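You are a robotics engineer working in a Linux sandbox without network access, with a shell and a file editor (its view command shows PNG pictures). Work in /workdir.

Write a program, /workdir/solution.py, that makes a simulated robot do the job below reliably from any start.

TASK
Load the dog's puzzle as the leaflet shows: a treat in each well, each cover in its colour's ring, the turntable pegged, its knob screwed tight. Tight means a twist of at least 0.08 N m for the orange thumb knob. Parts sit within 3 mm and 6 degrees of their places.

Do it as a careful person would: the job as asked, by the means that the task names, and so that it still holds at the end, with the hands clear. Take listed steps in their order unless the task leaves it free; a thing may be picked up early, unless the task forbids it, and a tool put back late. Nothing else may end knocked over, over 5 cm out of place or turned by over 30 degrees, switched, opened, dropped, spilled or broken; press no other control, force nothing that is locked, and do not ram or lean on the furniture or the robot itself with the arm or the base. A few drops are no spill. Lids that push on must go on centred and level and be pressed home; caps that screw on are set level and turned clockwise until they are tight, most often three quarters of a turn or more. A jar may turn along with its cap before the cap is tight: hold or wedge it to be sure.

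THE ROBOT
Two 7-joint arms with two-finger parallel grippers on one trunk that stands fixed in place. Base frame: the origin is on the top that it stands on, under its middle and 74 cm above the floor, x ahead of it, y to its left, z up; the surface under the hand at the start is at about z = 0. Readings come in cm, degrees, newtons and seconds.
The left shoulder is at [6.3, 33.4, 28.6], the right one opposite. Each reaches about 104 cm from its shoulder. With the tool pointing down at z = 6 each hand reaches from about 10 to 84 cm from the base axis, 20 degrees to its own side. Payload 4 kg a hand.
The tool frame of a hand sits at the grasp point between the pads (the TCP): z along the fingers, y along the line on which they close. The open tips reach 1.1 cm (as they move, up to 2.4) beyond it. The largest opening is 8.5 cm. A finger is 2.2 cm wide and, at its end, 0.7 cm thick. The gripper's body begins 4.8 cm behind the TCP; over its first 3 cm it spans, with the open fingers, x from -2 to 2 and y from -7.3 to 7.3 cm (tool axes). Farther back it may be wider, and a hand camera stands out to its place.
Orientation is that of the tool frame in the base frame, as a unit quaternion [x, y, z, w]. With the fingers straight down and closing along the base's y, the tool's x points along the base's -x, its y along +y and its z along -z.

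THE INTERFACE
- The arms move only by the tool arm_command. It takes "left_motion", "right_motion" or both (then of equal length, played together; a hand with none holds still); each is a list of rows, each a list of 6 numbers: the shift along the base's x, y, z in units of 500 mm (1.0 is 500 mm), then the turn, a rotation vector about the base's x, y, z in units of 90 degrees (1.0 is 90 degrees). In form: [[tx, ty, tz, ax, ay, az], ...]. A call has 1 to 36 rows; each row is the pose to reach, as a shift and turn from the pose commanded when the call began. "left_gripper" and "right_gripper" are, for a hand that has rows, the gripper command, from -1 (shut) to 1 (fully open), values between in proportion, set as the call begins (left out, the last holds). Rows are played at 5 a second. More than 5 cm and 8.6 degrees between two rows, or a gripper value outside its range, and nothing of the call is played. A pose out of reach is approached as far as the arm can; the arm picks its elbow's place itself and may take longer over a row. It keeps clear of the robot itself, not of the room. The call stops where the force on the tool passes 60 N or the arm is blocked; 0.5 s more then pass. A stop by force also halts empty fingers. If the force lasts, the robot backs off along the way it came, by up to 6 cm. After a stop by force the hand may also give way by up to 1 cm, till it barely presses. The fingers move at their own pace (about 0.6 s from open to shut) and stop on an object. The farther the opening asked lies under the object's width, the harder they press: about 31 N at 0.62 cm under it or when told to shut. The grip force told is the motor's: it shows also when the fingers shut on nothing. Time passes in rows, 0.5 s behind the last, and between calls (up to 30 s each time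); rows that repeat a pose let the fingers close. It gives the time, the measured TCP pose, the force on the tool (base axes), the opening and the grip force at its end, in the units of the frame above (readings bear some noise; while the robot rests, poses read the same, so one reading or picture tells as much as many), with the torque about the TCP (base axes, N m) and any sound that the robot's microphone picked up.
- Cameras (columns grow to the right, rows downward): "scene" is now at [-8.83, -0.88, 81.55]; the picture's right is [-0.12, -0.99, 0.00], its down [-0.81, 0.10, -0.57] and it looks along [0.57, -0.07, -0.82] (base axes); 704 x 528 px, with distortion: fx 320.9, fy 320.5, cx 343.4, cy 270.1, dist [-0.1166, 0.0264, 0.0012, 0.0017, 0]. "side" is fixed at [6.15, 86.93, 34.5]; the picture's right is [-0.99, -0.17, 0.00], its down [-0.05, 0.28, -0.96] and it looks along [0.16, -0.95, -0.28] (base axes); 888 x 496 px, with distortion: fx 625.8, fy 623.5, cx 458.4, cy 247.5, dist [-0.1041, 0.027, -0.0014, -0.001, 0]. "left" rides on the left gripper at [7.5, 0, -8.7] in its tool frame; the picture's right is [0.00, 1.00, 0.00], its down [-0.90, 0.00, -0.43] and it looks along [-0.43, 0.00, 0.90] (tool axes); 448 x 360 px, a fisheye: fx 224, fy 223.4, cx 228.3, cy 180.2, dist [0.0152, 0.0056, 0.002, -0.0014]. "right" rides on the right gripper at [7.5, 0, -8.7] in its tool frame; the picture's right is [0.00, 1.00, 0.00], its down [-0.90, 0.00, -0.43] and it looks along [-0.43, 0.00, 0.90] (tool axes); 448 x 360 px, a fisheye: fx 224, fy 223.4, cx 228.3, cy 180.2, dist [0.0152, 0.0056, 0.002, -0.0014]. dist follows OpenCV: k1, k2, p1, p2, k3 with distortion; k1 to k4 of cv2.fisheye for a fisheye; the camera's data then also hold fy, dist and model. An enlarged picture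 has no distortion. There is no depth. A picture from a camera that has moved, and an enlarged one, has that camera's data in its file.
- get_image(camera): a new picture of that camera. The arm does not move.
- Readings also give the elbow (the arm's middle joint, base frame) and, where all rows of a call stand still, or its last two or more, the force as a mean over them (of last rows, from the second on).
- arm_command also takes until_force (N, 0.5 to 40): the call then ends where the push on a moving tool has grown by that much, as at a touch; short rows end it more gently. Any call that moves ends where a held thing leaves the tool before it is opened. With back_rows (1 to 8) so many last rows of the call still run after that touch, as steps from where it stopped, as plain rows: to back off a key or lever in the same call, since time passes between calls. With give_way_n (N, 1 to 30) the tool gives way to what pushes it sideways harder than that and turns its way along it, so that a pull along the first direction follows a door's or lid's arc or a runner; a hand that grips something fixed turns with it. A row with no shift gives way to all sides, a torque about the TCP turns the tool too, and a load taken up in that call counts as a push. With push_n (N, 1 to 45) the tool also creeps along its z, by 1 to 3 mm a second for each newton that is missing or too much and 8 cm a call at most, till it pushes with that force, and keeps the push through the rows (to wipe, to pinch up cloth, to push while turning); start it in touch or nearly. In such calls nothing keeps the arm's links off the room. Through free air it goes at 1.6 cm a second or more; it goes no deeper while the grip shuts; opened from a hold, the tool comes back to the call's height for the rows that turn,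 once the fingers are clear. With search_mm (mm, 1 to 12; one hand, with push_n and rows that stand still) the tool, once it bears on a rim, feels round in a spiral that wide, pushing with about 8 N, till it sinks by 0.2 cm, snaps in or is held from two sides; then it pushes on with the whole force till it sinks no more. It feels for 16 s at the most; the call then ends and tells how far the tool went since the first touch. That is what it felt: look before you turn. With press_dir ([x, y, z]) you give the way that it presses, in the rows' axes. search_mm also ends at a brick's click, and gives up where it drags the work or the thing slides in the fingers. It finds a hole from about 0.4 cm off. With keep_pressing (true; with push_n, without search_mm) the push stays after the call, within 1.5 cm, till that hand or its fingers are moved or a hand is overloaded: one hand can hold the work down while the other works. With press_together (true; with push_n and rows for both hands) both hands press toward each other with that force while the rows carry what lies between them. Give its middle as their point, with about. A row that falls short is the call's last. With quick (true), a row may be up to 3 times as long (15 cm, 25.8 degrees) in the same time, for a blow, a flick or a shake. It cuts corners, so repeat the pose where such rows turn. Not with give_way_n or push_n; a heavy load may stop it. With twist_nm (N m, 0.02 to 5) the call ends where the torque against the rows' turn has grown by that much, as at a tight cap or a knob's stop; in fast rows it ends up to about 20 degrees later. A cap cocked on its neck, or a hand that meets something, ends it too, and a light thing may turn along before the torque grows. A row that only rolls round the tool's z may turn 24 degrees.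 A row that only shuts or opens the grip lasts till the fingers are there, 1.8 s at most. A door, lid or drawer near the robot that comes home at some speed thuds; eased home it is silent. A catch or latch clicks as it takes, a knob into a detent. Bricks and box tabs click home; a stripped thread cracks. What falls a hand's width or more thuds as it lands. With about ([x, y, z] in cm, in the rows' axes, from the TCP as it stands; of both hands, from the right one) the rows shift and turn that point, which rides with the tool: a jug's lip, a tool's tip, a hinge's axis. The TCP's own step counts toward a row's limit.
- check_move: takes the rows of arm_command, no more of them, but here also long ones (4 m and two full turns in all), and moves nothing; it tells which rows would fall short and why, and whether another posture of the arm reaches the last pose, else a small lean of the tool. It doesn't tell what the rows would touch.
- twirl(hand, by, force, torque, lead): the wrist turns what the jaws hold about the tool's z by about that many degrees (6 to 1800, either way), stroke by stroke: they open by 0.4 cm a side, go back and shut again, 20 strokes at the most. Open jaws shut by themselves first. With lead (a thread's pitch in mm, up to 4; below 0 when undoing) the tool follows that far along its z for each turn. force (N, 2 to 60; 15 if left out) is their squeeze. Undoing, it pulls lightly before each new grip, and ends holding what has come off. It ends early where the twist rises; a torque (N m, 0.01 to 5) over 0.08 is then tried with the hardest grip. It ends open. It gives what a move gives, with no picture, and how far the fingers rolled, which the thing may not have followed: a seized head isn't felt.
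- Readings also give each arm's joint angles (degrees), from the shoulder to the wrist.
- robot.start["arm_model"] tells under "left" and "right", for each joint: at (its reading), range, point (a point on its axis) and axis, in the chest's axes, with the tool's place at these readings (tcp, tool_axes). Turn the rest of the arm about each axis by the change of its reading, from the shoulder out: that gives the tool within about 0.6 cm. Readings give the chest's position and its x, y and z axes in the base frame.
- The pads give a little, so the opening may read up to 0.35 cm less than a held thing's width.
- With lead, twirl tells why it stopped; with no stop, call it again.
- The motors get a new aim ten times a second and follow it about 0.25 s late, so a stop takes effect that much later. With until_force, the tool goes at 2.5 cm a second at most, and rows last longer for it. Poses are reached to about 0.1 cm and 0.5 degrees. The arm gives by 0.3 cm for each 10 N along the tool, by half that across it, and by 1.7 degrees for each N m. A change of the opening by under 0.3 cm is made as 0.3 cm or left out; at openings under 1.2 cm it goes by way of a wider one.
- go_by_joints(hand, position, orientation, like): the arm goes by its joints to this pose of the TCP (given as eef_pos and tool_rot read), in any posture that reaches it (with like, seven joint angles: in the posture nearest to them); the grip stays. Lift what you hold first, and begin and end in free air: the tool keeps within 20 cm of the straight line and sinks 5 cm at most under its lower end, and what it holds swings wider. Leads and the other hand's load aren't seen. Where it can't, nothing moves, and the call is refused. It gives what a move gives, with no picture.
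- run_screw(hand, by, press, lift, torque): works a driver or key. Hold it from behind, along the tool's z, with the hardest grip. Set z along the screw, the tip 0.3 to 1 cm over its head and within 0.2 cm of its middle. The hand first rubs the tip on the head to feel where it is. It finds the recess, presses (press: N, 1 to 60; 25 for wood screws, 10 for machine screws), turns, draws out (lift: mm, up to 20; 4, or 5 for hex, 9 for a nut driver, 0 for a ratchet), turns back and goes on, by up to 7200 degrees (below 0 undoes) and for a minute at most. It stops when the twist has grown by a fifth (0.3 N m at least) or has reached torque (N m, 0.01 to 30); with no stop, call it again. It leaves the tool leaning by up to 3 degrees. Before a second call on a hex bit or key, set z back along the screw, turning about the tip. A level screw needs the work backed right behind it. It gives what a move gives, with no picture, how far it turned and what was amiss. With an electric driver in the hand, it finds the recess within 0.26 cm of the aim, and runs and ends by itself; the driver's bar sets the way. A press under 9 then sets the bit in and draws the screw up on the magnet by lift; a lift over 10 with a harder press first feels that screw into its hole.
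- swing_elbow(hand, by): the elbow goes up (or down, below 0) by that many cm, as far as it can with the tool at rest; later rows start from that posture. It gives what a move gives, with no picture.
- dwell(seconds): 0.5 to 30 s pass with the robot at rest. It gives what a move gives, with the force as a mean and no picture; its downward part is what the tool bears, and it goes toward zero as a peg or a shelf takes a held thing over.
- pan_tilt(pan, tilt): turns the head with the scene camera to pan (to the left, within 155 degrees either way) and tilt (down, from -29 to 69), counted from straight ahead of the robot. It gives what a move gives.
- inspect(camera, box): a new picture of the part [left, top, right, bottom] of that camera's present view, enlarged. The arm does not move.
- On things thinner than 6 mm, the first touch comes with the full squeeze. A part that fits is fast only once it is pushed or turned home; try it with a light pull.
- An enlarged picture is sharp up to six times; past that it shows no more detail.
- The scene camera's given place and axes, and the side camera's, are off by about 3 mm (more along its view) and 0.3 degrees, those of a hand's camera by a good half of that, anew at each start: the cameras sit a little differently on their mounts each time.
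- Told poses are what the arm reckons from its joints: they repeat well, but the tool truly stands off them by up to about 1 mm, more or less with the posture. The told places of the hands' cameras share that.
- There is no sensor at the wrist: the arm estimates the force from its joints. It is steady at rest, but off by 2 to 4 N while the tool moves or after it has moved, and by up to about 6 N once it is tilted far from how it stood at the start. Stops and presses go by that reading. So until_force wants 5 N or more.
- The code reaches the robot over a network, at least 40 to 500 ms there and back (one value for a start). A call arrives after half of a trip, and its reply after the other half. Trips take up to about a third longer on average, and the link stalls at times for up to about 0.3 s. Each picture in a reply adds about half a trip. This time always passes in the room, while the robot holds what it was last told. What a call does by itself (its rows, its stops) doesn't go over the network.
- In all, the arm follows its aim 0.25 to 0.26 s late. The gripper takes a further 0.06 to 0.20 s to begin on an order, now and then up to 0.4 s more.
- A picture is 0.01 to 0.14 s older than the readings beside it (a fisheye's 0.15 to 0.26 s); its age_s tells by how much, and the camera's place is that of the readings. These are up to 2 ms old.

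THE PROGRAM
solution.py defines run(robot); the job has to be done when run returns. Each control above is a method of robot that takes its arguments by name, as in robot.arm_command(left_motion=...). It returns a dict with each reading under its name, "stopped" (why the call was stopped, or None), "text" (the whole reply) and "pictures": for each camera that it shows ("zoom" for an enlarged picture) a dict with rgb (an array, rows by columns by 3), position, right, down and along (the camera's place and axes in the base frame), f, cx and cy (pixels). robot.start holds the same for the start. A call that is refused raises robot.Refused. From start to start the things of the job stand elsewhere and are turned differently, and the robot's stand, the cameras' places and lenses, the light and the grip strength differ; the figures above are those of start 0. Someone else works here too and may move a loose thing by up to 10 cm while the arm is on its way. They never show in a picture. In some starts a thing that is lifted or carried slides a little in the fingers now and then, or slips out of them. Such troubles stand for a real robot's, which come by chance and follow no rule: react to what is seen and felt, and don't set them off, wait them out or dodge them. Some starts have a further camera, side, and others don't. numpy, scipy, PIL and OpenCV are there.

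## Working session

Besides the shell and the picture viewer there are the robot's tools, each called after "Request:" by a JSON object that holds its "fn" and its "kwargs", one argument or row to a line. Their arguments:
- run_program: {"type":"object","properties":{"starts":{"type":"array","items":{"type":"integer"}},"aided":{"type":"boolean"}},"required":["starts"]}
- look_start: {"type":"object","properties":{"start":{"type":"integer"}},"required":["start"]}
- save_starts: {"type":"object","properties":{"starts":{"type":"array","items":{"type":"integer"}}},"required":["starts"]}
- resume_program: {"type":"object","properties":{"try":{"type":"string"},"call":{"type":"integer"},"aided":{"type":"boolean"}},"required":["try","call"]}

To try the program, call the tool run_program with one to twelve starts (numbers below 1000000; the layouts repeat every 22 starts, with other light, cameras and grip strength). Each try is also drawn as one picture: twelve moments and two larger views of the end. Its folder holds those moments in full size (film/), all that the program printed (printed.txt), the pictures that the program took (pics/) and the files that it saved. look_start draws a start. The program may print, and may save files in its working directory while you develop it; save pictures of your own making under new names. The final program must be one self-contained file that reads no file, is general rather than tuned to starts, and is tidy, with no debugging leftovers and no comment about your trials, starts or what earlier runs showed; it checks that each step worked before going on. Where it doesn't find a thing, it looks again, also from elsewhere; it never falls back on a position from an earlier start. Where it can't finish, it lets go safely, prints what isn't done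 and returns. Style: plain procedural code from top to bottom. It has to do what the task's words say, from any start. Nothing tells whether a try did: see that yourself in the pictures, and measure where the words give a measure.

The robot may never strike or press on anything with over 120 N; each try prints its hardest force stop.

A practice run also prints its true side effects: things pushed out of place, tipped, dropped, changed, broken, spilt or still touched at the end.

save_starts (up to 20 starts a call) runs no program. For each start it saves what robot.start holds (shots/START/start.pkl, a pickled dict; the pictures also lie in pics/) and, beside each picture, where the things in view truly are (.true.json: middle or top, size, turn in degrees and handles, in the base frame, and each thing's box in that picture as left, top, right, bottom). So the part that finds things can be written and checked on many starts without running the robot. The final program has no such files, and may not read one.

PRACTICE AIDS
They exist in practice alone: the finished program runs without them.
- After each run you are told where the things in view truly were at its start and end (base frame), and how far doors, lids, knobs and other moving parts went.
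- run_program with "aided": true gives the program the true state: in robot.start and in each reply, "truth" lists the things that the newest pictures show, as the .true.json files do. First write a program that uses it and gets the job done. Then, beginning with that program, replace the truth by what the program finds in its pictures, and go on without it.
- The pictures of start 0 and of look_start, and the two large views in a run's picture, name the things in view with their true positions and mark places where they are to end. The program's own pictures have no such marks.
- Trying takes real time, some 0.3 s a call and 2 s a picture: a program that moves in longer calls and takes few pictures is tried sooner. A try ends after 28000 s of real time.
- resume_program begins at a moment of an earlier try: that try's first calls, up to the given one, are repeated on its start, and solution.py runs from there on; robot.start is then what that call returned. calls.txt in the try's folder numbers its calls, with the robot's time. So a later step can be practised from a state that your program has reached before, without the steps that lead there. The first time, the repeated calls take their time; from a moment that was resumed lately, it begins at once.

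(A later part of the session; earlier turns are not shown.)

Request:
{"fn": "run_program", "kwargs": {
  "starts": [146,147,148,149,150,151,152,153,154,155,156]
}}

```text
start 146: the program ran to its end; ended at 977 s after 487 calls; force stops 0; side effects: none; picture: runs/020_start146/film.png
truly, at the start (base frame, cm): puzzle board middle [25.5, -13.6, 3.2], turned -78.0 degrees; dog treat middle [29.2, -37.6, 1.3], turned -87.0 degrees; dog treat middle [29.0, -42.8, 1.3], turned -107.0 degrees; dog treat middle [28.2, -48.0, 1.3], turned -75.0 degrees; dog treat middle [23.8, -39.7, 1.3], turned -100.0 degrees; dog treat middle [23.3, -45.0, 1.3], turned -81.0 degrees; red puzzle cover middle [49.3, -43.9, 1.9], turned 140.0 degrees; yellow puzzle cover middle [41.7, 11.9, 1.9], turned -104.0 degrees; green puzzle cover middle [42.7, -16.5, 1.9], turned -55.0 degrees; puzzle turntable middle [19.4, 15.2, 1.0], turned 168.0 degrees; locking peg middle [40.2, 21.6, 2.6], turned 165.0 degrees; orange thumb knob middle [41.9, -2.6, 0.9], turned 1.0 degrees; leaflet middle [62.8, -7.6, 13.3], turned -87.0 degrees; treat tray middle [26.2, -42.6, 0.4], turned -95.0 degrees; peg stand middle [37.0, 27.5, 1.5], turned -90.0 degrees
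truly, at the end (base frame, cm): puzzle board middle [25.5, -13.6, 3.2], turned -77.0 degrees; dog treat middle [28.4, -8.3, 1.9], turned -77.0 degrees; dog treat middle [22.2, -19.9, 1.9], turned -78.0 degrees; dog treat middle [28.1, -24.9, 1.9], turned 17.0 degrees; dog treat middle [31.2, -18.0, 1.9], turned -77.0 degrees; dog treat middle [23.1, -2.4, 1.9], turned 14.0 degrees; red puzzle cover middle [31.2, -17.9, 4.4], turned -178.0 degrees; yellow puzzle cover middle [22.3, -20.0, 4.4], turned -152.0 degrees; green puzzle cover middle [28.1, -25.0, 4.4], turned -73.0 degrees; puzzle turntable middle [24.1, -6.9, 4.2], turned -77.0 degrees; locking peg middle [19.6, -7.9, 4.1], turned 178.0 degrees; orange thumb knob middle [24.1, -6.9, 6.3], turned 7.0 degrees
Done: the puzzle is loaded.

start 147: the program ran to its end; ended at 871 s after 485 calls; force stops 0; side effects: none; picture: runs/020_start147/film.png
truly, at the start (base frame, cm): puzzle board middle [26.7, -7.8, 3.2], turned 9.0 degrees; dog treat middle [26.8, -27.5, 1.3], turned -97.0 degrees; dog treat middle [25.6, -32.5, 1.3], turned -117.0 degrees; dog treat middle [23.9, -37.4, 1.3], turned -85.0 degrees; dog treat middle [21.1, -28.5, 1.3], turned -110.0 degrees; dog treat middle [19.6, -33.7, 1.3], turned -91.0 degrees; red puzzle cover middle [36.5, -25.5, 1.9], turned 80.0 degrees; yellow puzzle cover middle [36.1, 10.4, 1.9], turned -2.0 degrees; green puzzle cover middle [48.4, -25.0, 1.9], turned 108.0 degrees; puzzle turntable middle [23.2, 18.7, 1.0], turned -173.0 degrees; locking peg middle [51.7, 35.0, 2.6], turned 77.0 degrees; orange thumb knob middle [48.4, 43.1, 0.9], turned -3.0 degrees; leaflet middle [57.8, 3.3, 13.3], turned -87.0 degrees; treat tray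 middle [22.9, -31.8, 0.4], turned -105.0 degrees
truly, at the end (base frame, cm): puzzle board middle [26.7, -7.8, 3.2], turned 9.0 degrees; dog treat middle [33.0, -11.4, 1.9], turned -82.0 degrees; dog treat middle [31.4, -2.4, 1.9], turned -80.0 degrees; dog treat middle [38.1, -5.8, 1.9], turned 9.0 degrees; dog treat middle [15.7, -9.6, 1.9], turned -80.0 degrees; dog treat middle [21.6, -4.6, 1.9], turned -169.0 degrees; red puzzle cover middle [31.4, -2.4, 4.4], turned 120.0 degrees; yellow puzzle cover middle [32.8, -11.4, 4.4], turned -23.0 degrees; green puzzle cover middle [38.2, -5.9, 4.4], turned 132.0 degrees; puzzle turntable middle [20.0, -8.9, 4.2], turned 9.0 degrees; locking peg middle [20.7, -13.3, 4.1], turned -4.0 degrees; orange thumb knob middle [20.0, -8.9, 6.3], turned -66.0 degrees
Done: the puzzle is loaded.

start 148: the program ran to its end; ended at 871 s after 462 calls; force stops 0; side effects: none; picture: runs/020_start148/film.png
truly, at the start (base frame, cm): puzzle board middle [29.2, 5.4, 3.2], turned -91.0 degrees; dog treat middle [33.4, -20.5, 1.3], turned -112.0 degrees; dog treat middle [31.0, -25.1, 1.3], turned -132.0 degrees; dog treat middle [28.1, -29.5, 1.3], turned -100.0 degrees; dog treat middle [27.6, -20.1, 1.3], turned -125.0 degrees; dog treat middle [24.9, -24.7, 1.3], turned -106.0 degrees; red puzzle cover middle [46.3, 2.9, 1.9], turned 147.0 degrees; yellow puzzle cover middle [41.1, 31.0, 1.9], turned 42.0 degrees; green puzzle cover middle [9.9, 0.8, 1.9], turned -18.0 degrees; puzzle turntable middle [23.4, 33.3, 1.0], turned -172.0 degrees; locking peg middle [19.8, 46.7, 2.6], turned -73.0 degrees; orange thumb knob middle [47.4, 17.6, 0.9], turned 159.0 degrees; leaflet middle [62.5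, 8.4, 13.3], turned -88.0 degrees; peg stand middle [37.0, 47.5, 1.5], turned -90.0 degrees; treat tray middle [28.6, -23.7, 0.4], turned -120.0 degrees
truly, at the end (base frame, cm): puzzle board middle [29.1, 5.5, 3.2], turned -91.0 degrees; dog treat middle [24.5, 0.1, 1.9], turned -91.0 degrees; dog treat middle [33.1, 10.0, 1.9], turned -91.0 degrees; dog treat middle [29.2, 16.8, 1.9], turned -91.0 degrees; dog treat middle [33.6, 0.0, 1.9], turned -93.0 degrees; dog treat middle [28.9, -6.1, 1.9], turned -88.0 degrees; red puzzle cover middle [33.6, -0.1, 4.4], turned 131.0 degrees; yellow puzzle cover middle [24.4, 0.2, 4.4], turned -19.0 degrees; green puzzle cover middle [29.0, -6.1, 4.4], turned -4.0 degrees; puzzle turntable middle [29.3, 12.4, 4.2], turned -91.0 degrees; locking peg middle [24.8, 12.4, 4.1], turned -148.0 degrees; orange thumb knob middle [29.3, 12.3, 6.3], turned 175.0 degrees
Done: the puzzle is loaded.

start 149: the program ran to its end; ended at 876 s after 473 calls; force stops 0; side effects: none; picture: runs/020_start149/film.png
truly, at the start (base frame, cm): puzzle board middle [21.3, 5.2, 3.2], turned 96.0 degrees; dog treat middle [23.8, -18.3, 1.3], turned -89.0 degrees; dog treat middle [23.4, -23.5, 1.3], turned -109.0 degrees; dog treat middle [22.4, -28.6, 1.3], turned -77.0 degrees; dog treat middle [18.4, -20.1, 1.3], turned -102.0 degrees; dog treat middle [17.6, -25.5, 1.3], turned -83.0 degrees; red puzzle cover middle [38.6, -21.3, 1.9], turned 154.0 degrees; yellow puzzle cover middle [47.6, 53.4, 1.9], turned 15.0 degrees; green puzzle cover middle [43.4, 5.5, 1.9], turned 161.0 degrees; puzzle turntable middle [21.7, 37.2, 1.0], turned 2.0 degrees; locking peg middle [55.7, 44.2, 2.6], turned 51.0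 degrees; orange thumb knob middle [37.7, 35.6, 0.9], turned -144.0 degrees; leaflet middle [63.3, 3.7, 13.3], turned -86.0 degrees; treat tray middle [20.6, -23.1, 0.4], turned -97.0 degrees
truly, at the end (base frame, cm): puzzle board middle [21.3, 5.2, 3.2], turned 96.0 degrees; dog treat middle [25.3, 11.2, 1.9], turned 6.0 degrees; dog treat middle [20.1, 16.8, 1.9], turned -81.0 degrees; dog treat middle [22.4, -5.9, 1.9], turned -84.0 degrees; dog treat middle [16.2, 10.2, 1.9], turned -169.0 degrees; dog treat middle [18.0, 0.3, 1.9], turned -84.0 degrees; red puzzle cover middle [16.2, 10.2, 4.4], turned -155.0 degrees; yellow puzzle cover middle [25.3, 11.1, 4.4], turned -54.0 degrees; green puzzle cover middle [20.1, 16.8, 4.4], turned -163.0 degrees; puzzle turntable middle [22.0, -1.6, 4.2], turned 95.0 degrees; locking peg middle [26.5, -1.2, 4.1], turned -2.0 degrees; orange thumb knob middle [22.0, -1.6, 6.3], turned 164.0 degrees
Done: the puzzle is loaded.

start 150: the program ran to its end; ended at 780 s after 470 calls; force stops 0; side effects: none; picture: runs/020_start150/film.png
truly, at the start (base frame, cm): puzzle board middle [24.6, 13.5, 3.2], turned -178.0 degrees; dog treat middle [29.6, -10.7, 1.3], turned -66.0 degrees; dog treat middle [31.2, -15.6, 1.3], turned -86.0 degrees; dog treat middle [32.3, -20.7, 1.3], turned -54.0 degrees; dog treat middle [25.2, -14.5, 1.3], turned -79.0 degrees; dog treat middle [26.6, -19.7, 1.3], turned -60.0 degrees; red puzzle cover middle [51.5, -19.1, 1.9], turned 68.0 degrees; yellow puzzle cover middle [37.7, 33.2, 1.9], turned -34.0 degrees; green puzzle cover middle [37.6, -2.1, 1.9], turned -2.0 degrees; puzzle turntable middle [21.9, 42.8, 1.0], turned 87.0 degrees; locking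 peg middle [16.7, 29.2, 2.6], turned -80.0 degrees; orange thumb knob middle [47.5, 56.9, 0.9], turned 95.0 degrees; leaflet middle [63.6, 9.2, 13.3], turned -87.0 degrees; treat tray middle [28.5, -16.4, 0.4], turned -74.0 degrees; peg stand middle [37.0, 52.5, 1.5], turned -90.0 degrees
truly, at the end (base frame, cm): puzzle board middle [24.6, 13.5, 3.2], turned -178.0 degrees; dog treat middle [18.8, 18.0, 1.9], turned 4.0 degrees; dog treat middle [12.8, 13.2, 1.9], turned -88.0 degrees; dog treat middle [35.9, 13.9, 1.9], turned 2.0 degrees; dog treat middle [19.2, 8.8, 1.9], turned -88.0 degrees; dog treat middle [29.1, 9.8, 1.9], turned 2.0 degrees; red puzzle cover middle [19.3, 8.7, 4.4], turned 130.0 degrees; yellow puzzle cover middle [18.9, 18.0, 4.4], turned -17.0 degrees; green puzzle cover middle [12.9, 13.2, 4.4], turned 30.0 degrees; puzzle turntable middle [31.4, 13.8, 4.2], turned -178.0 degrees; locking peg middle [31.2, 18.2, 4.1], turned -135.0 degrees; orange thumb knob middle [31.4, 13.7, 6.3], turned 99.0 degrees
Done: the puzzle is loaded.

start 151: the program ran to its end; ended at 728 s after 440 calls; force stops 0; side effects: none; picture: runs/020_start151/film.png
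truly, at the start (base frame, cm): puzzle board middle [29.7, 11.4, 3.2], turned 12.0 degrees; dog treat middle [23.6, -9.5, 1.3], turned -64.0 degrees; dog treat middle [25.4, -14.4, 1.3], turned -84.0 degrees; dog treat middle [26.7, -19.5, 1.3], turned -52.0 degrees; dog treat middle [19.4, -13.5, 1.3], turned -77.0 degrees; dog treat middle [20.9, -18.7, 1.3], turned -58.0 degrees; red puzzle cover middle [39.3, -33.7, 1.9], turned 84.0 degrees; yellow puzzle cover middle [51.4, 29.5, 1.9], turned -39.0 degrees; green puzzle cover middle [43.7, -8.1, 1.9], turned 162.0 degrees; puzzle turntable middle [23.4, 34.5, 1.0], turned 180.0 degrees; locking peg middle [19.2, 49.1, 2.6], turned -178.0 degrees; orange thumb knob middle [48.5, 40.0, 0.9], turned 38.0 degrees; leaflet middle [59.7, -1.6, 13.3], turned -90.0 degrees; treat tray middle [22.7, -15.3, 0.4], turned -72.0 degrees
truly, at the end (base frame, cm): puzzle board middle [29.6, 11.4, 3.2], turned 12.0 degrees; dog treat middle [24.4, 14.4, 1.9], turned -79.0 degrees; dog treat middle [34.2, 17.1, 1.9], turned -78.0 degrees; dog treat middle [18.6, 9.3, 1.9], turned 12.0 degrees; dog treat middle [36.0, 8.0, 1.9], turned -78.0 degrees; dog treat middle [41.0, 13.8, 1.9], turned 12.0 degrees; red puzzle cover middle [34.1, 17.0, 4.4], turned 141.0 degrees; yellow puzzle cover middle [35.9, 8.1, 4.4], turned -72.0 degrees; green puzzle cover middle [41.2, 13.7, 4.4], turned -172.0 degrees; puzzle turntable middle [23.0, 10.1, 4.2], turned 11.0 degrees; locking peg middle [23.9, 5.7, 4.1], turned 73.0 degrees; orange thumb knob middle [23.0, 10.1, 6.3], turned 50.0 degrees
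Done: the puzzle is loaded.

start 152: the program ran to its end; ended at 692 s after 421 calls; force stops 0; side effects: none; picture: runs/020_start152/film.png
truly, at the start (base frame, cm): puzzle board middle [27.1, 7.4, 3.2], turned 65.0 degrees; dog treat middle [22.2, -19.0, 1.3], turned -71.0 degrees; dog treat middle [23.4, -24.0, 1.3], turned -91.0 degrees; dog treat middle [24.0, -29.2, 1.3], turned -59.0 degrees; dog treat middle [17.6, -22.4, 1.3], turned -84.0 degrees; dog treat middle [18.5, -27.7, 1.3], turned -65.0 degrees; red puzzle cover middle [53.5, -19.8, 1.9], turned 159.0 degrees; yellow puzzle cover middle [47.3, 27.2, 1.9], turned 53.0 degrees; green puzzle cover middle [44.2, -31.5, 1.9], turned 150.0 degrees; puzzle turntable middle [32.6, 35.6, 1.0], turned 95.0 degrees; locking peg middle [52.2, 42.7, 2.6], turned -113.0 degrees; orange thumb knob middle [47.4, 6.1, 0.9], turned -31.0 degrees; leaflet middle [62.9, 6.5, 13.3], turned -90.0 degrees; treat tray middle [20.6, -24.6, 0.4], turned -79.0 degrees
truly, at the end (base frame, cm): puzzle board middle [27.0, 7.4, 3.2], turned 64.0 degrees; dog treat middle [32.0, 17.9, 1.9], turned -25.0 degrees; dog treat middle [21.6, 4.9, 1.9], turned -26.0 degrees; dog treat middle [22.2, -2.9, 1.9], turned -113.0 degrees; dog treat middle [25.3, 14.4, 1.9], turned -116.0 degrees; dog treat middle [33.4, 10.4, 1.9], turned -23.0 degrees; red puzzle cover middle [25.3, 14.4, 4.4], turned -152.0 degrees; yellow puzzle cover middle [33.6, 10.3, 4.4], turned 28.0 degrees; green puzzle cover middle [32.1, 17.9, 4.4], turned -145.0 degrees; puzzle turntable middle [24.1, 1.2, 4.2], turned 64.0 degrees; locking peg middle [28.1, -0.6, 4.1], turned 175.0 degrees; orange thumb knob middle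 [24.1, 1.2, 6.3], turned -40.0 degrees
Done: the puzzle is loaded.

start 153: the program ran to its end; ended at 862 s after 459 calls; force stops 0; side effects: none; picture: runs/020_start153/film.png
truly, at the start (base frame, cm): puzzle board middle [30.2, -22.3, 3.2], turned -2.0 degrees; dog treat middle [31.3, -39.4, 1.3], turned -72.0 degrees; dog treat middle [32.3, -44.5, 1.3], turned -92.0 degrees; dog treat middle [32.9, -49.7, 1.3], turned -60.0 degrees; dog treat middle [26.6, -42.7, 1.3], turned -85.0 degrees; dog treat middle [27.4, -48.1, 1.3], turned -66.0 degrees; red puzzle cover middle [41.4, -37.5, 1.9], turned -7.0 degrees; yellow puzzle cover middle [11.5, -4.0, 1.9], turned -146.0 degrees; green puzzle cover middle [51.0, -45.0, 1.9], turned 12.0 degrees; puzzle turntable middle [16.9, 17.5, 1.0], turned -89.0 degrees; locking peg middle [52.1, 20.1, 2.6], turned 125.0 degrees; orange thumb knob middle [40.6, 11.6, 0.9], turned -8.0 degrees; treat tray middle [29.6, -45.0, 0.4], turned -80.0 degrees; leaflet middle [63.5, -5.8, 13.3], turned -92.0 degrees; peg stand middle [37.0, 27.5, 1.5], turned -90.0 degrees
truly, at the end (base frame, cm): puzzle board middle [30.2, -22.3, 3.2], turned -2.0 degrees; dog treat middle [25.7, -18.2, 1.9], turned -2.0 degrees; dog treat middle [35.7, -17.8, 1.9], turned -3.0 degrees; dog treat middle [41.9, -22.7, 1.9], turned 1.0 degrees; dog treat middle [35.4, -27.0, 1.9], turned -92.0 degrees; dog treat middle [18.9, -21.8, 1.9], turned -2.0 degrees; red puzzle cover middle [35.8, -17.9, 4.4], turned 21.0 degrees; yellow puzzle cover middle [35.4, -27.1, 4.4], turned 152.0 degrees; green puzzle cover middle [41.8, -22.7, 4.4], turned 39.0 degrees; puzzle turntable middle [23.3, -22.1, 4.2],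 turned -2.0 degrees; locking peg middle [23.2, -26.6, 4.1], turned 48.0 degrees; orange thumb knob middle [23.4, -22.0, 6.3], turned -37.0 degrees
Done: the puzzle is loaded.

start 154: the program ran to its end; ended at 806 s after 485 calls; force stops 0; side effects: none; picture: runs/020_start154/film.png
truly, at the start (base frame, cm): puzzle board middle [24.3, -12.0, 3.2], turned -101.0 degrees; dog treat middle [33.1, -37.9, 1.3], turned -97.0 degrees; dog treat middle [32.0, -43.0, 1.3], turned -117.0 degrees; dog treat middle [30.3, -48.0, 1.3], turned -85.0 degrees; dog treat middle [27.5, -39.0, 1.3], turned -110.0 degrees; dog treat middle [26.0, -44.2, 1.3], turned -91.0 degrees; red puzzle cover middle [20.7, -57.9, 1.9], turned 139.0 degrees; yellow puzzle cover middle [34.4, 36.6, 1.9], turned 33.0 degrees; green puzzle cover middle [43.9, -24.5, 1.9], turned 145.0 degrees; puzzle turntable middle [19.5, 16.5, 1.0], turned 69.0 degrees; locking peg middle [40.3, 2.1, 2.6], turned -101.0 degrees; orange thumb knob middle [48.7, 8.2, 0.9], turned -161.0 degrees; leaflet middle [62.9, -13.5, 13.3], turned -90.0 degrees; treat tray middle [29.3, -42.3, 0.4], turned -105.0 degrees; peg stand middle [37.0, 27.5, 1.5], turned -90.0 degrees
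truly, at the end (base frame, cm): puzzle board middle [24.3, -12.0, 3.2], turned -101.0 degrees; dog treat middle [28.9, -8.3, 1.9], turned -100.0 degrees; dog treat middle [18.7, -16.6, 1.9], turned -102.0 degrees; dog treat middle [22.2, -23.4, 1.9], turned -11.0 degrees; dog treat middle [26.3, -0.9, 1.9], turned -11.0 degrees; dog treat middle [27.9, -18.3, 1.9], turned -8.0 degrees; red puzzle cover middle [27.8, -18.2, 4.4], turned -127.0 degrees; yellow puzzle cover middle [18.7, -16.6, 4.4], turned -53.0 degrees; green puzzle cover middle [22.1, -23.5, 4.4], turned 134.0 degrees; puzzle turntable middle [25.6, -5.3, 4.2], turned -101.0 degrees; locking peg middle [21.2, -4.5, 4.1], turned -85.0 degrees; orange thumb knob middle [25.5, -5.3, 6.3], turned -51.0 degrees
Done: the puzzle is loaded.

start 155: the program ran to its end; ended at 893 s after 487 calls; force stops 0; side effects: none; picture: runs/020_start155/film.png
truly, at the start (base frame, cm): puzzle board middle [24.3, 20.3, 3.2], turned 97.0 degrees; dog treat middle [19.5, -3.1, 1.3], turned -58.0 degrees; dog treat middle [21.8, -7.8, 1.3], turned -78.0 degrees; dog treat middle [23.7, -12.7, 1.3], turned -46.0 degrees; dog treat middle [15.8, -7.5, 1.3], turned -71.0 degrees; dog treat middle [17.9, -12.5, 1.3], turned -52.0 degrees; red puzzle cover middle [28.0, -23.5, 1.9], turned -2.0 degrees; yellow puzzle cover middle [49.0, 45.7, 1.9], turned 82.0 degrees; green puzzle cover middle [27.4, -30.3, 1.9], turned 90.0 degrees; puzzle turntable middle [18.5, 53.7, 1.0], turned 117.0 degrees; locking peg middle [41.4, 50.9, 2.6], turned -88.0 degrees; orange thumb knob middle [46.2, 38.6, 0.9], turned -16.0 degrees; leaflet middle [52.3, 4.2, 13.3], turned -74.0 degrees; treat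 tray middle [19.3, -8.9, 0.4], turned -66.0 degrees; peg stand middle [37.0, 57.5, 1.5], turned -90.0 degrees; green cog middle [24.0, 101.0, 1.1], turned -44.0 degrees
truly, at the end (base frame, cm): puzzle board middle [24.3, 20.3, 3.2], turned 97.0 degrees; dog treat middle [28.2, 26.4, 1.9], turned -83.0 degrees; dog treat middle [22.9, 32.0, 1.9], turned -83.0 degrees; dog treat middle [19.1, 25.3, 1.9], turned -80.0 degrees; dog treat middle [21.0, 15.2, 1.9], turned -84.0 degrees; dog treat middle [25.6, 9.1, 1.9], turned -83.0 degrees; red puzzle cover middle [19.1, 25.2, 4.4], turned 34.0 degrees; yellow puzzle cover middle [28.2, 26.3, 4.4], turned 44.0 degrees; green puzzle cover middle [22.9, 31.9, 4.4], turned 67.0 degrees; puzzle turntable middle [25.1, 13.5, 4.2], turned 98.0 degrees; locking peg middle [29.6, 14.1, 4.1], turned -156.0 degrees; orange thumb knob middle [25.1, 13.5, 6.3], turned -72.0 degrees
Done: the puzzle is loaded.

start 156: the program ran to its end; ended at 730 s after 432 calls; force stops 0; side effects: none; picture: runs/020_start156/film.png
truly, at the start (base frame, cm): puzzle board middle [26.5, 14.9, 3.2], turned -93.0 degrees; dog treat middle [25.9, -10.9, 1.3], turned -117.0 degrees; dog treat middle [23.1, -15.3, 1.3], turned -137.0 degrees; dog treat middle [19.8, -19.4, 1.3], turned -105.0 degrees; dog treat middle [20.2, -10.0, 1.3], turned -130.0 degrees; dog treat middle [17.0, -14.4, 1.3], turned -111.0 degrees; red puzzle cover middle [34.9, -18.3, 1.9], turned 6.0 degrees; yellow puzzle cover middle [46.0, 10.6, 1.9], turned -169.0 degrees; green puzzle cover middle [48.0, -1.3, 1.9], turned 86.0 degrees; puzzle turntable middle [34.6, 43.5, 1.0], turned -43.0 degrees; locking peg middle [48.8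, 45.1, 2.6], turned -122.0 degrees; orange thumb knob middle [48.2, 22.4, 0.9], turned -174.0 degrees; leaflet middle [63.2, 17.5, 13.3], turned -86.0 degrees; treat tray middle [20.8, -13.7, 0.4], turned -125.0 degrees; peg stand middle [37.0, 57.5, 1.5], turned -90.0 degrees
truly, at the end (base frame, cm): puzzle board middle [26.5, 14.9, 3.2], turned -93.0 degrees; dog treat middle [30.9, 9.1, 1.9], turned -96.0 degrees; dog treat middle [21.7, 9.8, 1.9], turned -93.0 degrees; dog treat middle [30.5, 19.4, 1.9], turned -6.0 degrees; dog treat middle [27.0, 26.3, 1.9], turned -93.0 degrees; dog treat middle [25.7, 3.2, 1.9], turned -93.0 degrees; red puzzle cover middle [30.8, 9.2, 4.4], turned 34.0 degrees; yellow puzzle cover middle [21.7, 9.7, 4.4], turned -126.0 degrees; green puzzle cover middle [25.9, 3.2, 4.4], turned 114.0 degrees; puzzle turntable middle [26.9, 21.7, 4.2], turned -93.0 degrees; locking peg middle [22.4, 21.9, 4.1], turned 175.0 degrees; orange thumb knob middle [26.8, 21.7, 6.3], turned -115.0 degrees
Done: the puzzle is loaded.
```

```bash
cd /workdir && ls runs/020_start146 runs/020_start146/film | head -50; tail -5 runs/020_start146/calls.txt; cat runs/020_start146/printed.txt
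```

```text
runs/020_start146:
calls.txt
film
film.png
pics
printed.txt
solution.py

runs/020_start146/film:
00_0s.png
01_37s.png
02_60s.png
03_109s.png
04_154s.png
05_194s.png
06_271s.png
07_339s.png
08_476s.png
09_738s.png
10_835s.png
11_977s.png
483 967.8 s get_image
484 968.8 s inspect
485 970.5 s arm_command
486 972.1 s arm_command
487 976.4 s go_by_joints
Done: the puzzle is loaded.
```

View /workdir/runs/020_start146/film.png

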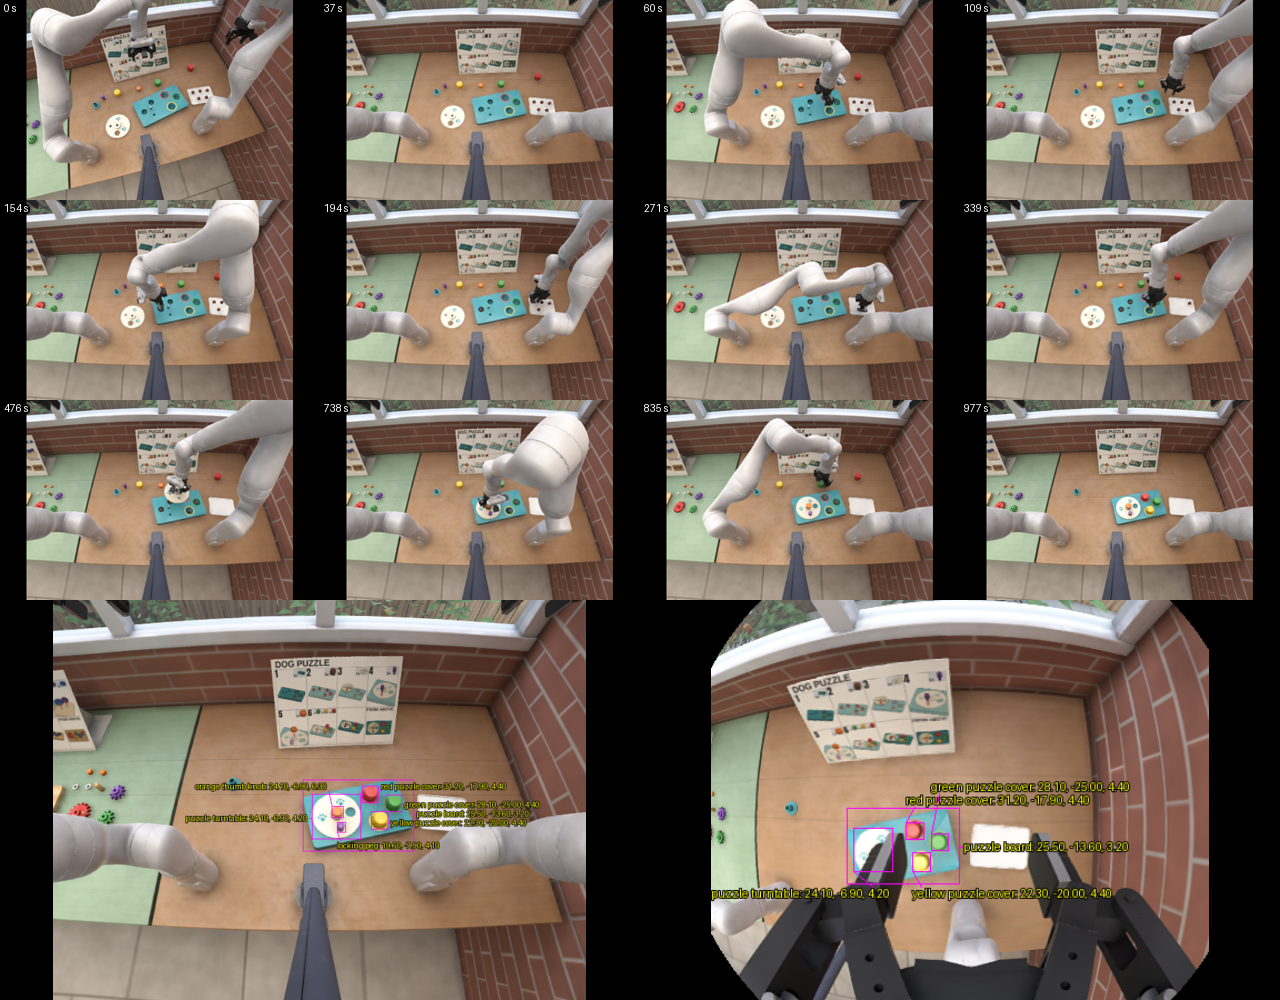

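Request:
{"fn": "run_program", "kwargs": {
  "starts": [157,158,159,160,161,162,163,164,165,166,167]
}}

```text
start 157: the program ran to its end; ended at 755 s after 503 calls; force stops 0; side effects: none; picture: runs/021_start157/film.png
truly, at the start (base frame, cm): puzzle board middle [26.1, -1.3, 3.2], turned -97.0 degrees; dog treat middle [30.3, -24.6, 1.3], turned -76.0 degrees; dog treat middle [31.0, -29.8, 1.3], turned -96.0 degrees; dog treat middle [31.3, -35.0, 1.3], turned -64.0 degrees; dog treat middle [25.4, -27.7, 1.3], turned -89.0 degrees; dog treat middle [25.8, -33.0, 1.3], turned -70.0 degrees; red puzzle cover middle [7.6, -21.7, 1.9], turned -68.0 degrees; yellow puzzle cover middle [45.9, -7.1, 1.9], turned 44.0 degrees; green puzzle cover middle [46.4, -25.3, 1.9], turned -53.0 degrees; puzzle turntable middle [20.6, 37.0, 1.0], turned 171.0 degrees; locking peg middle [34.1, 21.7, 2.6], turned 39.0 degrees; orange thumb knob middle [44.4, 8.0, 0.9], turned 50.0 degrees; leaflet middle [62.7, -2.2, 13.3], turned -91.0 degrees; treat tray middle [28.2, -30.1, 0.4], turned -84.0 degrees; peg stand middle [37.0, 37.5, 1.5], turned -90.0 degrees
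truly, at the end (base frame, cm): puzzle board middle [26.1, -1.2, 3.2], turned -97.0 degrees; dog treat middle [30.6, 2.6, 1.9], turned -7.0 degrees; dog treat middle [24.6, -12.8, 1.9], turned -97.0 degrees; dog treat middle [30.0, -7.3, 1.9], turned -97.0 degrees; dog treat middle [20.7, -6.1, 1.9], turned -97.0 degrees; dog treat middle [27.5, 9.9, 1.9], turned -98.0 degrees; red puzzle cover middle [30.0, -7.3, 4.4], turned -45.0 degrees; yellow puzzle cover middle [20.9, -6.1, 4.4], turned 71.0 degrees; green puzzle cover middle [24.6, -12.8, 4.4], turned -15.0 degrees; puzzle turntable middle [27.0, 5.4, 4.2], turned -97.0 degrees; locking peg middle [22.5, 6.0, 4.1], turned 17.0 degrees; orange thumb knob middle [26.9, 5.5, 6.3], turned 149.0 degrees
Done: the puzzle is loaded.

start 158: the program ran to its end; ended at 802 s after 462 calls; force stops 0; side effects: none; picture: runs/021_start158/film.png
truly, at the start (base frame, cm): puzzle board middle [31.4, 2.4, 3.2], turned 6.0 degrees; dog treat middle [26.5, -19.4, 1.3], turned -92.0 degrees; dog treat middle [25.8, -24.6, 1.3], turned -112.0 degrees; dog treat middle [24.6, -29.7, 1.3], turned -80.0 degrees; dog treat middle [20.9, -21.0, 1.3], turned -105.0 degrees; dog treat middle [19.9, -26.3, 1.3], turned -86.0 degrees; red puzzle cover middle [45.5, -24.7, 1.9], turned 43.0 degrees; yellow puzzle cover middle [45.9, 24.5, 1.9], turned -65.0 degrees; green puzzle cover middle [48.3, -36.3, 1.9], turned 4.0 degrees; puzzle turntable middle [29.2, 27.9, 1.0], turned -108.0 degrees; locking peg middle [34.4, 42.0, 2.6], turned -67.0 degrees; orange thumb knob middle [48.5, 35.8, 0.9], turned -58.0 degrees; leaflet middle [63.4, 7.4, 13.3], turned -89.0 degrees; treat tray middle [23.0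, -24.1, 0.4], turned -100.0 degrees
truly, at the end (base frame, cm): puzzle board middle [31.3, 2.4, 3.2], turned 6.0 degrees; dog treat middle [43.0, 3.7, 1.9], turned -84.0 degrees; dog treat middle [36.3, 7.6, 1.9], turned -84.0 degrees; dog treat middle [20.2, 1.2, 1.9], turned 6.0 degrees; dog treat middle [37.3, -1.6, 1.9], turned -84.0 degrees; dog treat middle [26.5, 5.9, 1.9], turned -84.0 degrees; red puzzle cover middle [36.3, 7.6, 4.4], turned 79.0 degrees; yellow puzzle cover middle [37.3, -1.6, 4.4], turned -75.0 degrees; green puzzle cover middle [42.9, 3.6, 4.4], turned 54.0 degrees; puzzle turntable middle [24.6, 1.8, 4.2], turned 6.0 degrees; locking peg middle [25.0, -2.7, 4.1], turned -151.0 degrees; orange thumb knob middle [24.6, 1.7, 6.3], turned -66.0 degrees
Done: the puzzle is loaded.

start 159: the program ran to its end; ended at 1015 s after 580 calls; force stops 0; side effects: none; picture: runs/021_start159/film.png
truly, at the start (base frame, cm): puzzle board middle [26.1, 8.9, 3.2], turned 111.0 degrees; dog treat middle [27.3, -17.3, 1.3], turned -64.0 degrees; dog treat middle [29.0, -22.2, 1.3], turned -84.0 degrees; dog treat middle [30.3, -27.2, 1.3], turned -52.0 degrees; dog treat middle [23.1, -21.3, 1.3], turned -77.0 degrees; dog treat middle [24.6, -26.4, 1.3], turned -58.0 degrees; red puzzle cover middle [42.9, -28.2, 1.9], turned 153.0 degrees; yellow puzzle cover middle [42.2, 32.2, 1.9], turned -175.0 degrees; green puzzle cover middle [46.2, -1.6, 1.9], turned -149.0 degrees; puzzle turntable middle [21.1, 36.8, 1.0], turned -93.0 degrees; locking peg middle [54.5, 32.3, 2.6], turned 168.0 degrees; orange thumb knob middle [43.8, 5.8, 0.9], turned 5.0 degrees; leaflet middle [61.6, 5.1, 13.3], turned -92.0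 degrees; treat tray middle [26.4, -23.0, 0.4], turned -72.0 degrees; peg stand middle [37.0, 47.5, 1.5], turned -90.0 degrees
truly, at the end (base frame, cm): puzzle board middle [25.9, 8.9, 3.2], turned 111.0 degrees; dog treat middle [21.8, 19.9, 1.9], turned -70.0 degrees; dog treat middle [28.2, 15.8, 1.9], turned -72.0 degrees; dog treat middle [19.7, 12.4, 1.9], turned -69.0 degrees; dog treat middle [23.9, 3.3, 1.9], turned 22.0 degrees; red puzzle cover middle [19.7, 12.4, 4.4], turned 143.0 degrees; yellow puzzle cover middle [28.2, 15.8, 4.4], turned 146.0 degrees; green puzzle cover middle [21.7, 19.8, 4.4], turned -113.0 degrees; puzzle turntable middle [28.4, 2.6, 4.2], turned 111.0 degrees; locking peg middle [32.6, 4.2, 4.1], turned 160.0 degrees; orange thumb knob middle [28.4, 2.6, 6.3], turned -3.0 degrees
Done: the puzzle is loaded.

start 160: the program ran to its end; ended at 886 s after 483 calls; force stops 0; side effects: none; picture: runs/021_start160/film.png
truly, at the start (base frame, cm): puzzle board middle [28.0, -15.0, 3.2], turned -85.0 degrees; dog treat middle [27.9, -42.5, 1.3], turned -108.0 degrees; dog treat middle [25.8, -47.3, 1.3], turned -128.0 degrees; dog treat middle [23.3, -51.8, 1.3], turned -96.0 degrees; dog treat middle [22.1, -42.5, 1.3], turned -121.0 degrees; dog treat middle [19.7, -47.3, 1.3], turned -102.0 degrees; red puzzle cover middle [38.6, -58.4, 1.9], turned 133.0 degrees; yellow puzzle cover middle [51.0, 19.1, 1.9], turned -174.0 degrees; green puzzle cover middle [45.5, -32.7, 1.9], turned 138.0 degrees; puzzle turntable middle [15.1, 15.8, 1.0], turned -117.0 degrees; locking peg middle [46.8, -10.6, 2.6], turned 4.0 degrees; orange thumb knob middle [46.2, 33.5, 0.9], turned 139.0 degrees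; leaflet middle [62.9, -13.5, 13.3], turned -90.0 degrees; treat tray middle [23.3, -46.1, 0.4], turned -116.0 degrees
truly, at the end (base frame, cm): puzzle board middle [28.0, -14.9, 3.2], turned -85.0 degrees; dog treat middle [33.0, -19.9, 1.9], turned -85.0 degrees; dog treat middle [27.1, -3.5, 1.9], turned 5.0 degrees; dog treat middle [24.0, -20.7, 1.9], turned 7.0 degrees; dog treat middle [31.5, -10.0, 1.9], turned -85.0 degrees; dog treat middle [29.1, -26.5, 1.9], turned -81.0 degrees; red puzzle cover middle [33.0, -20.0, 4.4], turned -161.0 degrees; yellow puzzle cover middle [24.0, -20.9, 4.4], turned 131.0 degrees; green puzzle cover middle [29.1, -26.5, 4.4], turned 158.0 degrees; puzzle turntable middle [27.4, -8.1, 4.2], turned -85.0 degrees; locking peg middle [22.9, -8.5, 4.1], turned 54.0 degrees; orange thumb knob middle [27.4, -8.2, 6.3], turned 130.0 degrees
Done: the puzzle is loaded.

start 161: the program ran to its end; ended at 922 s after 467 calls; force stops 0; side effects: none; picture: runs/021_start161/film.png
truly, at the start (base frame, cm): puzzle board middle [25.3, 6.2, 3.2], turned -153.0 degrees; dog treat middle [26.3, -16.2, 1.3], turned -83.0 degrees; dog treat middle [26.4, -21.5, 1.3], turned -103.0 degrees; dog treat middle [26.0, -26.6, 1.3], turned -71.0 degrees; dog treat middle [21.0, -18.7, 1.3], turned -96.0 degrees; dog treat middle [20.8, -24.1, 1.3], turned -77.0 degrees; red puzzle cover middle [41.3, -13.2, 1.9], turned -79.0 degrees; yellow puzzle cover middle [42.5, 30.2, 1.9], turned 35.0 degrees; green puzzle cover middle [48.7, -8.4, 1.9], turned -82.0 degrees; puzzle turntable middle [28.4, 31.3, 1.0], turned -173.0 degrees; locking peg middle [63.1, 38.2, 2.6], turned 37.0 degrees; orange thumb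 knob middle [29.7, 43.9, 0.9], turned 107.0 degrees; leaflet middle [63.6, 4.8, 13.3], turned -92.0 degrees; treat tray middle [23.6, -21.4, 0.4], turned -91.0 degrees
truly, at the end (base frame, cm): puzzle board middle [25.3, 6.2, 3.2], turned -153.0 degrees; dog treat middle [18.3, 7.8, 1.9], turned -63.0 degrees; dog treat middle [14.9, 0.8, 1.9], turned -65.0 degrees; dog treat middle [31.2, 4.9, 1.9], turned -63.0 degrees; dog treat middle [22.6, -0.4, 1.9], turned -60.0 degrees; dog treat middle [35.4, 11.4, 1.9], turned 26.0 degrees; red puzzle cover middle [22.6, -0.4, 4.4], turned -96.0 degrees; yellow puzzle cover middle [18.3, 7.7, 4.4], turned -27.0 degrees; green puzzle cover middle [14.9, 0.9, 4.4], turned -85.0 degrees; puzzle turntable middle [31.4, 9.3, 4.2], turned -152.0 degrees; locking peg middle [29.3, 13.3, 4.1], turned -11.0 degrees; orange thumb knob middle [31.3, 9.3, 6.3], turned 93.0 degrees
Done: the puzzle is loaded.

start 162: the program ran to its end; ended at 928 s after 508 calls; force stops 0; side effects: none; picture: runs/021_start162/film.png
truly, at the start (base frame, cm): puzzle board middle [19.1, 3.3, 3.2], turned -107.0 degrees; dog treat middle [26.0, -21.0, 1.3], turned -65.0 degrees; dog treat middle [27.7, -25.9, 1.3], turned -85.0 degrees; dog treat middle [28.9, -31.0, 1.3], turned -53.0 degrees; dog treat middle [21.7, -24.9, 1.3], turned -78.0 degrees; dog treat middle [23.2, -30.1, 1.3], turned -59.0 degrees; red puzzle cover middle [47.3, -22.4, 1.9], turned 131.0 degrees; yellow puzzle cover middle [42.0, -3.6, 1.9], turned 23.0 degrees; green puzzle cover middle [42.8, -12.3, 1.9], turned 58.0 degrees; puzzle turntable middle [22.4, 35.6, 1.0], turned 150.0 degrees; locking peg middle [55.0, 30.7, 2.6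], turned -100.0 degrees; orange thumb knob middle [49.5, 27.7, 0.9], turned -39.0 degrees; leaflet middle [63.5, 1.2, 13.3], turned -90.0 degrees; treat tray middle [25.0, -26.7, 0.4], turned -73.0 degrees; peg stand middle [37.0, 42.5, 1.5], turned -90.0 degrees
truly, at the end (base frame, cm): puzzle board middle [19.2, 3.4, 3.2], turned -107.0 degrees; dog treat middle [13.3, -0.5, 1.9], turned -17.0 degrees; dog treat middle [22.1, -3.2, 1.9], turned -107.0 degrees; dog treat middle [22.7, 14.2, 1.9], turned -16.0 degrees; dog treat middle [24.3, 6.6, 1.9], turned -18.0 degrees; dog treat middle [15.8, -7.9, 1.9], turned -108.0 degrees; red puzzle cover middle [22.0, -3.2, 4.4], turned 114.0 degrees; yellow puzzle cover middle [13.3, -0.5, 4.4], turned 51.0 degrees; green puzzle cover middle [15.8, -7.7, 4.4], turned 27.0 degrees; puzzle turntable middle [21.2, 9.9, 4.2], turned -106.0 degrees; locking peg middle [16.9, 11.2, 4.1], turned -163.0 degrees; orange thumb knob middle [21.2, 9.9, 6.3], turned -84.0 degrees
Done: the puzzle is loaded.

start 163: the program ran to its end; ended at 828 s after 510 calls; force stops 0; side effects: none; picture: runs/021_start163/film.png
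truly, at the start (base frame, cm): puzzle board middle [20.4, -6.0, 3.2], turned -89.0 degrees; dog treat middle [27.7, -31.4, 1.3], turned -111.0 degrees; dog treat middle [25.3, -36.0, 1.3], turned -131.0 degrees; dog treat middle [22.6, -40.4, 1.3], turned -99.0 degrees; dog treat middle [21.9, -31.1, 1.3], turned -124.0 degrees; dog treat middle [19.2, -35.8, 1.3], turned -105.0 degrees; red puzzle cover middle [37.7, -39.9, 1.9], turned -159.0 degrees; yellow puzzle cover middle [41.4, -6.4, 1.9], turned -149.0 degrees; green puzzle cover middle [37.2, -18.9, 1.9], turned -158.0 degrees; puzzle turntable middle [24.9, 22.6, 1.0], turned 82.0 degrees; locking peg middle [17.7, 40.9, 2.6], turned 61.0 degrees; orange thumb knob middle [36.8, 23.1, 0.9], turned 3.0 degrees; leaflet middle [57.8, -4.8, 13.3], turned -85.0 degrees; treat tray middle [22.9, -34.7, 0.4], turned -119.0 degrees
truly, at the end (base frame, cm): puzzle board middle [20.3, -6.0, 3.2], turned -90.0 degrees; dog treat middle [24.2, -1.5, 1.9], turned -90.0 degrees; dog treat middle [24.9, -11.5, 1.9], turned -90.0 degrees; dog treat middle [20.4, 5.4, 1.9], turned -1.0 degrees; dog treat middle [15.7, -11.4, 1.9], turned -91.0 degrees; dog treat middle [20.4, -17.6, 1.9], turned -4.0 degrees; red puzzle cover middle [24.9, -11.4, 4.4], turned -99.0 degrees; yellow puzzle cover middle [15.7, -11.5, 4.4], turned -179.0 degrees; green puzzle cover middle [20.3, -17.6, 4.4], turned -174.0 degrees; puzzle turntable middle [20.4, 0.9, 4.2], turned -90.0 degrees; locking peg middle [15.9, 0.9, 4.1], turned -73.0 degrees; orange thumb knob middle [20.3, 0.8, 6.3], turned 124.0 degrees
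Done: the puzzle is loaded.

start 164: the program ran to its end; ended at 787 s after 477 calls; force stops 0; side effects: none; picture: runs/021_start164/film.png
truly, at the start (base frame, cm): puzzle board middle [26.8, -10.2, 3.2], turned -102.0 degrees; dog treat middle [30.7, -36.2, 1.3], turned -79.0 degrees; dog treat middle [31.2, -41.4, 1.3], turned -99.0 degrees; dog treat middle [31.1, -46.6, 1.3], turned -67.0 degrees; dog treat middle [25.6, -39.0, 1.3], turned -92.0 degrees; dog treat middle [25.8, -44.4, 1.3], turned -73.0 degrees; red puzzle cover middle [15.6, -40.3, 1.9], turned 29.0 degrees; yellow puzzle cover middle [44.9, -10.2, 1.9], turned 118.0 degrees; green puzzle cover middle [51.0, -31.2, 1.9], turned -160.0 degrees; puzzle turntable middle [19.6, 17.5, 1.0], turned -87.0 degrees; locking peg middle [44.3, 34.3, 2.6], turned 126.0 degrees; orange thumb knob middle [40.6, 14.7, 0.9], turned -172.0 degrees; leaflet middle [64.7, -5.6, 13.3], turned -90.0 degrees; treat tray middle [28.4, -41.5, 0.4], turned -87.0 degrees
truly, at the end (base frame, cm): puzzle board middle [26.8, -10.2, 3.2], turned -101.0 degrees; dog treat middle [31.5, -6.5, 1.9], turned -99.0 degrees; dog treat middle [30.1, -16.4, 1.9], turned -9.0 degrees; dog treat middle [24.4, -21.6, 1.9], turned -15.0 degrees; dog treat middle [21.2, -14.7, 1.9], turned -101.0 degrees; dog treat middle [29.0, 1.0, 1.9], turned 75.0 degrees; red puzzle cover middle [30.1, -16.4, 4.4], turned 107.0 degrees; yellow puzzle cover middle [21.2, -14.7, 4.4], turned 88.0 degrees; green puzzle cover middle [24.5, -21.6, 4.4], turned -111.0 degrees; puzzle turntable middle [28.1, -3.5, 4.2], turned -101.0 degrees; locking peg middle [23.7, -2.6, 4.1], turned 74.0 degrees; orange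 thumb knob middle [28.1, -3.5, 6.3], turned -138.0 degrees
Done: the puzzle is loaded.

start 165: the program ran to its end; ended at 961 s after 490 calls; force stops 0; side effects: none; picture: runs/021_start165/film.png
truly, at the start (base frame, cm): puzzle board middle [32.9, 10.5, 3.2], turned 173.0 degrees; dog treat middle [29.6, -5.4, 1.3], turned -76.0 degrees; dog treat middle [30.3, -10.6, 1.3], turned -96.0 degrees; dog treat middle [30.6, -15.8, 1.3], turned -64.0 degrees; dog treat middle [24.7, -8.4, 1.3], turned -89.0 degrees; dog treat middle [25.1, -13.8, 1.3], turned -70.0 degrees; red puzzle cover middle [49.3, -13.9, 1.9], turned -99.0 degrees; yellow puzzle cover middle [20.4, 26.9, 1.9], turned 27.0 degrees; green puzzle cover middle [46.3, -24.8, 1.9], turned -152.0 degrees; puzzle turntable middle [21.5, 51.1, 1.0], turned 134.0 degrees; locking peg middle [38.9, 45.9, 2.6], turned 81.0 degrees; orange thumb knob middle [56.1, 48.5, 0.9], turned -115.0 degrees; treat tray middle [27.6, -10.9, 0.4], turned -84.0 degrees; leaflet middle [61.1, 19.3, 13.3], turned -90.0 degrees
truly, at the end (base frame, cm): puzzle board middle [32.9, 10.5, 3.2], turned 173.0 degrees; dog treat middle [21.3, 11.9, 1.9], turned -96.0 degrees; dog treat middle [26.9, 6.7, 1.9], turned -97.0 degrees; dog treat middle [44.1, 9.2, 1.9], turned -7.0 degrees; dog treat middle [27.9, 15.7, 1.9], turned -97.0 degrees; dog treat middle [37.1, 6.2, 1.9], turned -7.0 degrees; red puzzle cover middle [26.9, 6.6, 4.4], turned -61.0 degrees; yellow puzzle cover middle [28.0, 15.8, 4.4], turned 20.0 degrees; green puzzle cover middle [21.2, 11.9, 4.4], turned -99.0 degrees; puzzle turntable middle [39.7, 9.7, 4.2], turned 173.0 degrees; locking peg middle [40.2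, 14.1, 4.1], turned -5.0 degrees; orange thumb knob middle [39.7, 9.7, 6.3], turned -91.0 degrees
Done: the puzzle is loaded.

start 166: the program ran to its end; ended at 810 s after 439 calls; force stops 0; side effects: none; picture: runs/021_start166/film.png
truly, at the start (base frame, cm): puzzle board middle [30.4, -2.4, 3.2], turned 167.0 degrees; dog treat middle [28.8, -29.7, 1.3], turned -95.0 degrees; dog treat middle [27.8, -34.8, 1.3], turned -115.0 degrees; dog treat middle [26.4, -39.8, 1.3], turned -83.0 degrees; dog treat middle [23.2, -31.0, 1.3], turned -108.0 degrees; dog treat middle [21.9, -36.2, 1.3], turned -89.0 degrees; red puzzle cover middle [38.1, -32.2, 1.9], turned 68.0 degrees; yellow puzzle cover middle [52.9, 29.9, 1.9], turned 113.0 degrees; green puzzle cover middle [40.0, -19.4, 1.9], turned 16.0 degrees; puzzle turntable middle [20.7, 20.0, 1.0], turned 85.0 degrees; locking peg middle [54.6, 42.1, 2.6], turned -98.0 degrees; orange thumb knob middle [39.6, 30.3, 0.9], turned 90.0 degrees; leaflet middle [63.8, -2.3, 13.3], turned -88.0 degrees; treat tray middle [25.1, -34.2, 0.4], turned -103.0 degrees
truly, at the end (base frame, cm): puzzle board middle [30.4, -2.3, 3.2], turned 168.0 degrees; dog treat middle [24.0, -5.7, 1.9], turned -103.0 degrees; dog treat middle [19.0, 0.1, 1.9], turned -10.0 degrees; dog treat middle [34.1, -7.1, 1.9], turned -102.0 degrees; dog treat middle [41.5, -4.8, 1.9], turned -103.0 degrees; dog treat middle [26.0, 3.3, 1.9], turned -103.0 degrees; red puzzle cover middle [24.1, -5.6, 4.4], turned 131.0 degrees; yellow puzzle cover middle [26.1, 3.3, 4.4], turned 55.0 degrees; green puzzle cover middle [19.0, 0.1, 4.4], turned 4.0 degrees; puzzle turntable middle [37.1, -3.8, 4.2], turned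 167.0 degrees; locking peg middle [38.1, 0.6, 4.1], turned -155.0 degrees; orange thumb knob middle [37.1, -3.8, 6.3], turned 110.0 degrees
Done: the puzzle is loaded.

start 167: the program ran to its end; ended at 840 s after 491 calls; force stops 0; side effects: none; picture: runs/021_start167/film.png
truly, at the start (base frame, cm): puzzle board middle [27.7, -16.1, 3.2], turned -88.0 degrees; dog treat middle [30.0, -39.6, 1.3], turned -85.0 degrees; dog treat middle [29.9, -44.9, 1.3], turned -105.0 degrees; dog treat middle [29.3, -50.0, 1.3], turned -73.0 degrees; dog treat middle [24.7, -41.9, 1.3], turned -98.0 degrees; dog treat middle [24.3, -47.3, 1.3], turned -79.0 degrees; red puzzle cover middle [43.4, -38.7, 1.9], turned -103.0 degrees; yellow puzzle cover middle [54.3, 18.0, 1.9], turned -48.0 degrees; green puzzle cover middle [10.0, -43.1, 1.9], turned 44.0 degrees; puzzle turntable middle [17.0, 12.6, 1.0], turned -93.0 degrees; locking peg middle [36.0, 4.7, 2.6], turned 16.0 degrees; orange thumb knob middle [43.8, -1.2, 0.9], turned -149.0 degrees; leaflet middle [61.2, -14.0, 13.3], turned -86.0 degrees; treat tray middle [27.1, -44.7, 0.4], turned -93.0 degrees
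truly, at the end (base frame, cm): puzzle board middle [27.7, -16.1, 3.2], turned -88.0 degrees; dog treat middle [31.4, -11.5, 1.9], turned -87.0 degrees; dog treat middle [23.3, -21.8, 1.9], turned 2.0 degrees; dog treat middle [32.5, -21.4, 1.9], turned 4.0 degrees; dog treat middle [28.2, -27.8, 1.9], turned -90.0 degrees; dog treat middle [27.2, -4.8, 1.9], turned 94.0 degrees; red puzzle cover middle [32.5, -21.4, 4.4], turned -70.0 degrees; yellow puzzle cover middle [23.3, -21.8, 4.4], turned -106.0 degrees; green puzzle cover middle [28.2, -27.8, 4.4], turned 136.0 degrees; puzzle turntable middle [27.4, -9.3, 4.2], turned -87.0 degrees; locking peg middle [22.9, -9.5, 4.1], turned 33.0 degrees; orange thumb knob middle [27.4, -9.3, 6.3], turned -129.0 degrees
Done: the puzzle is loaded.
```

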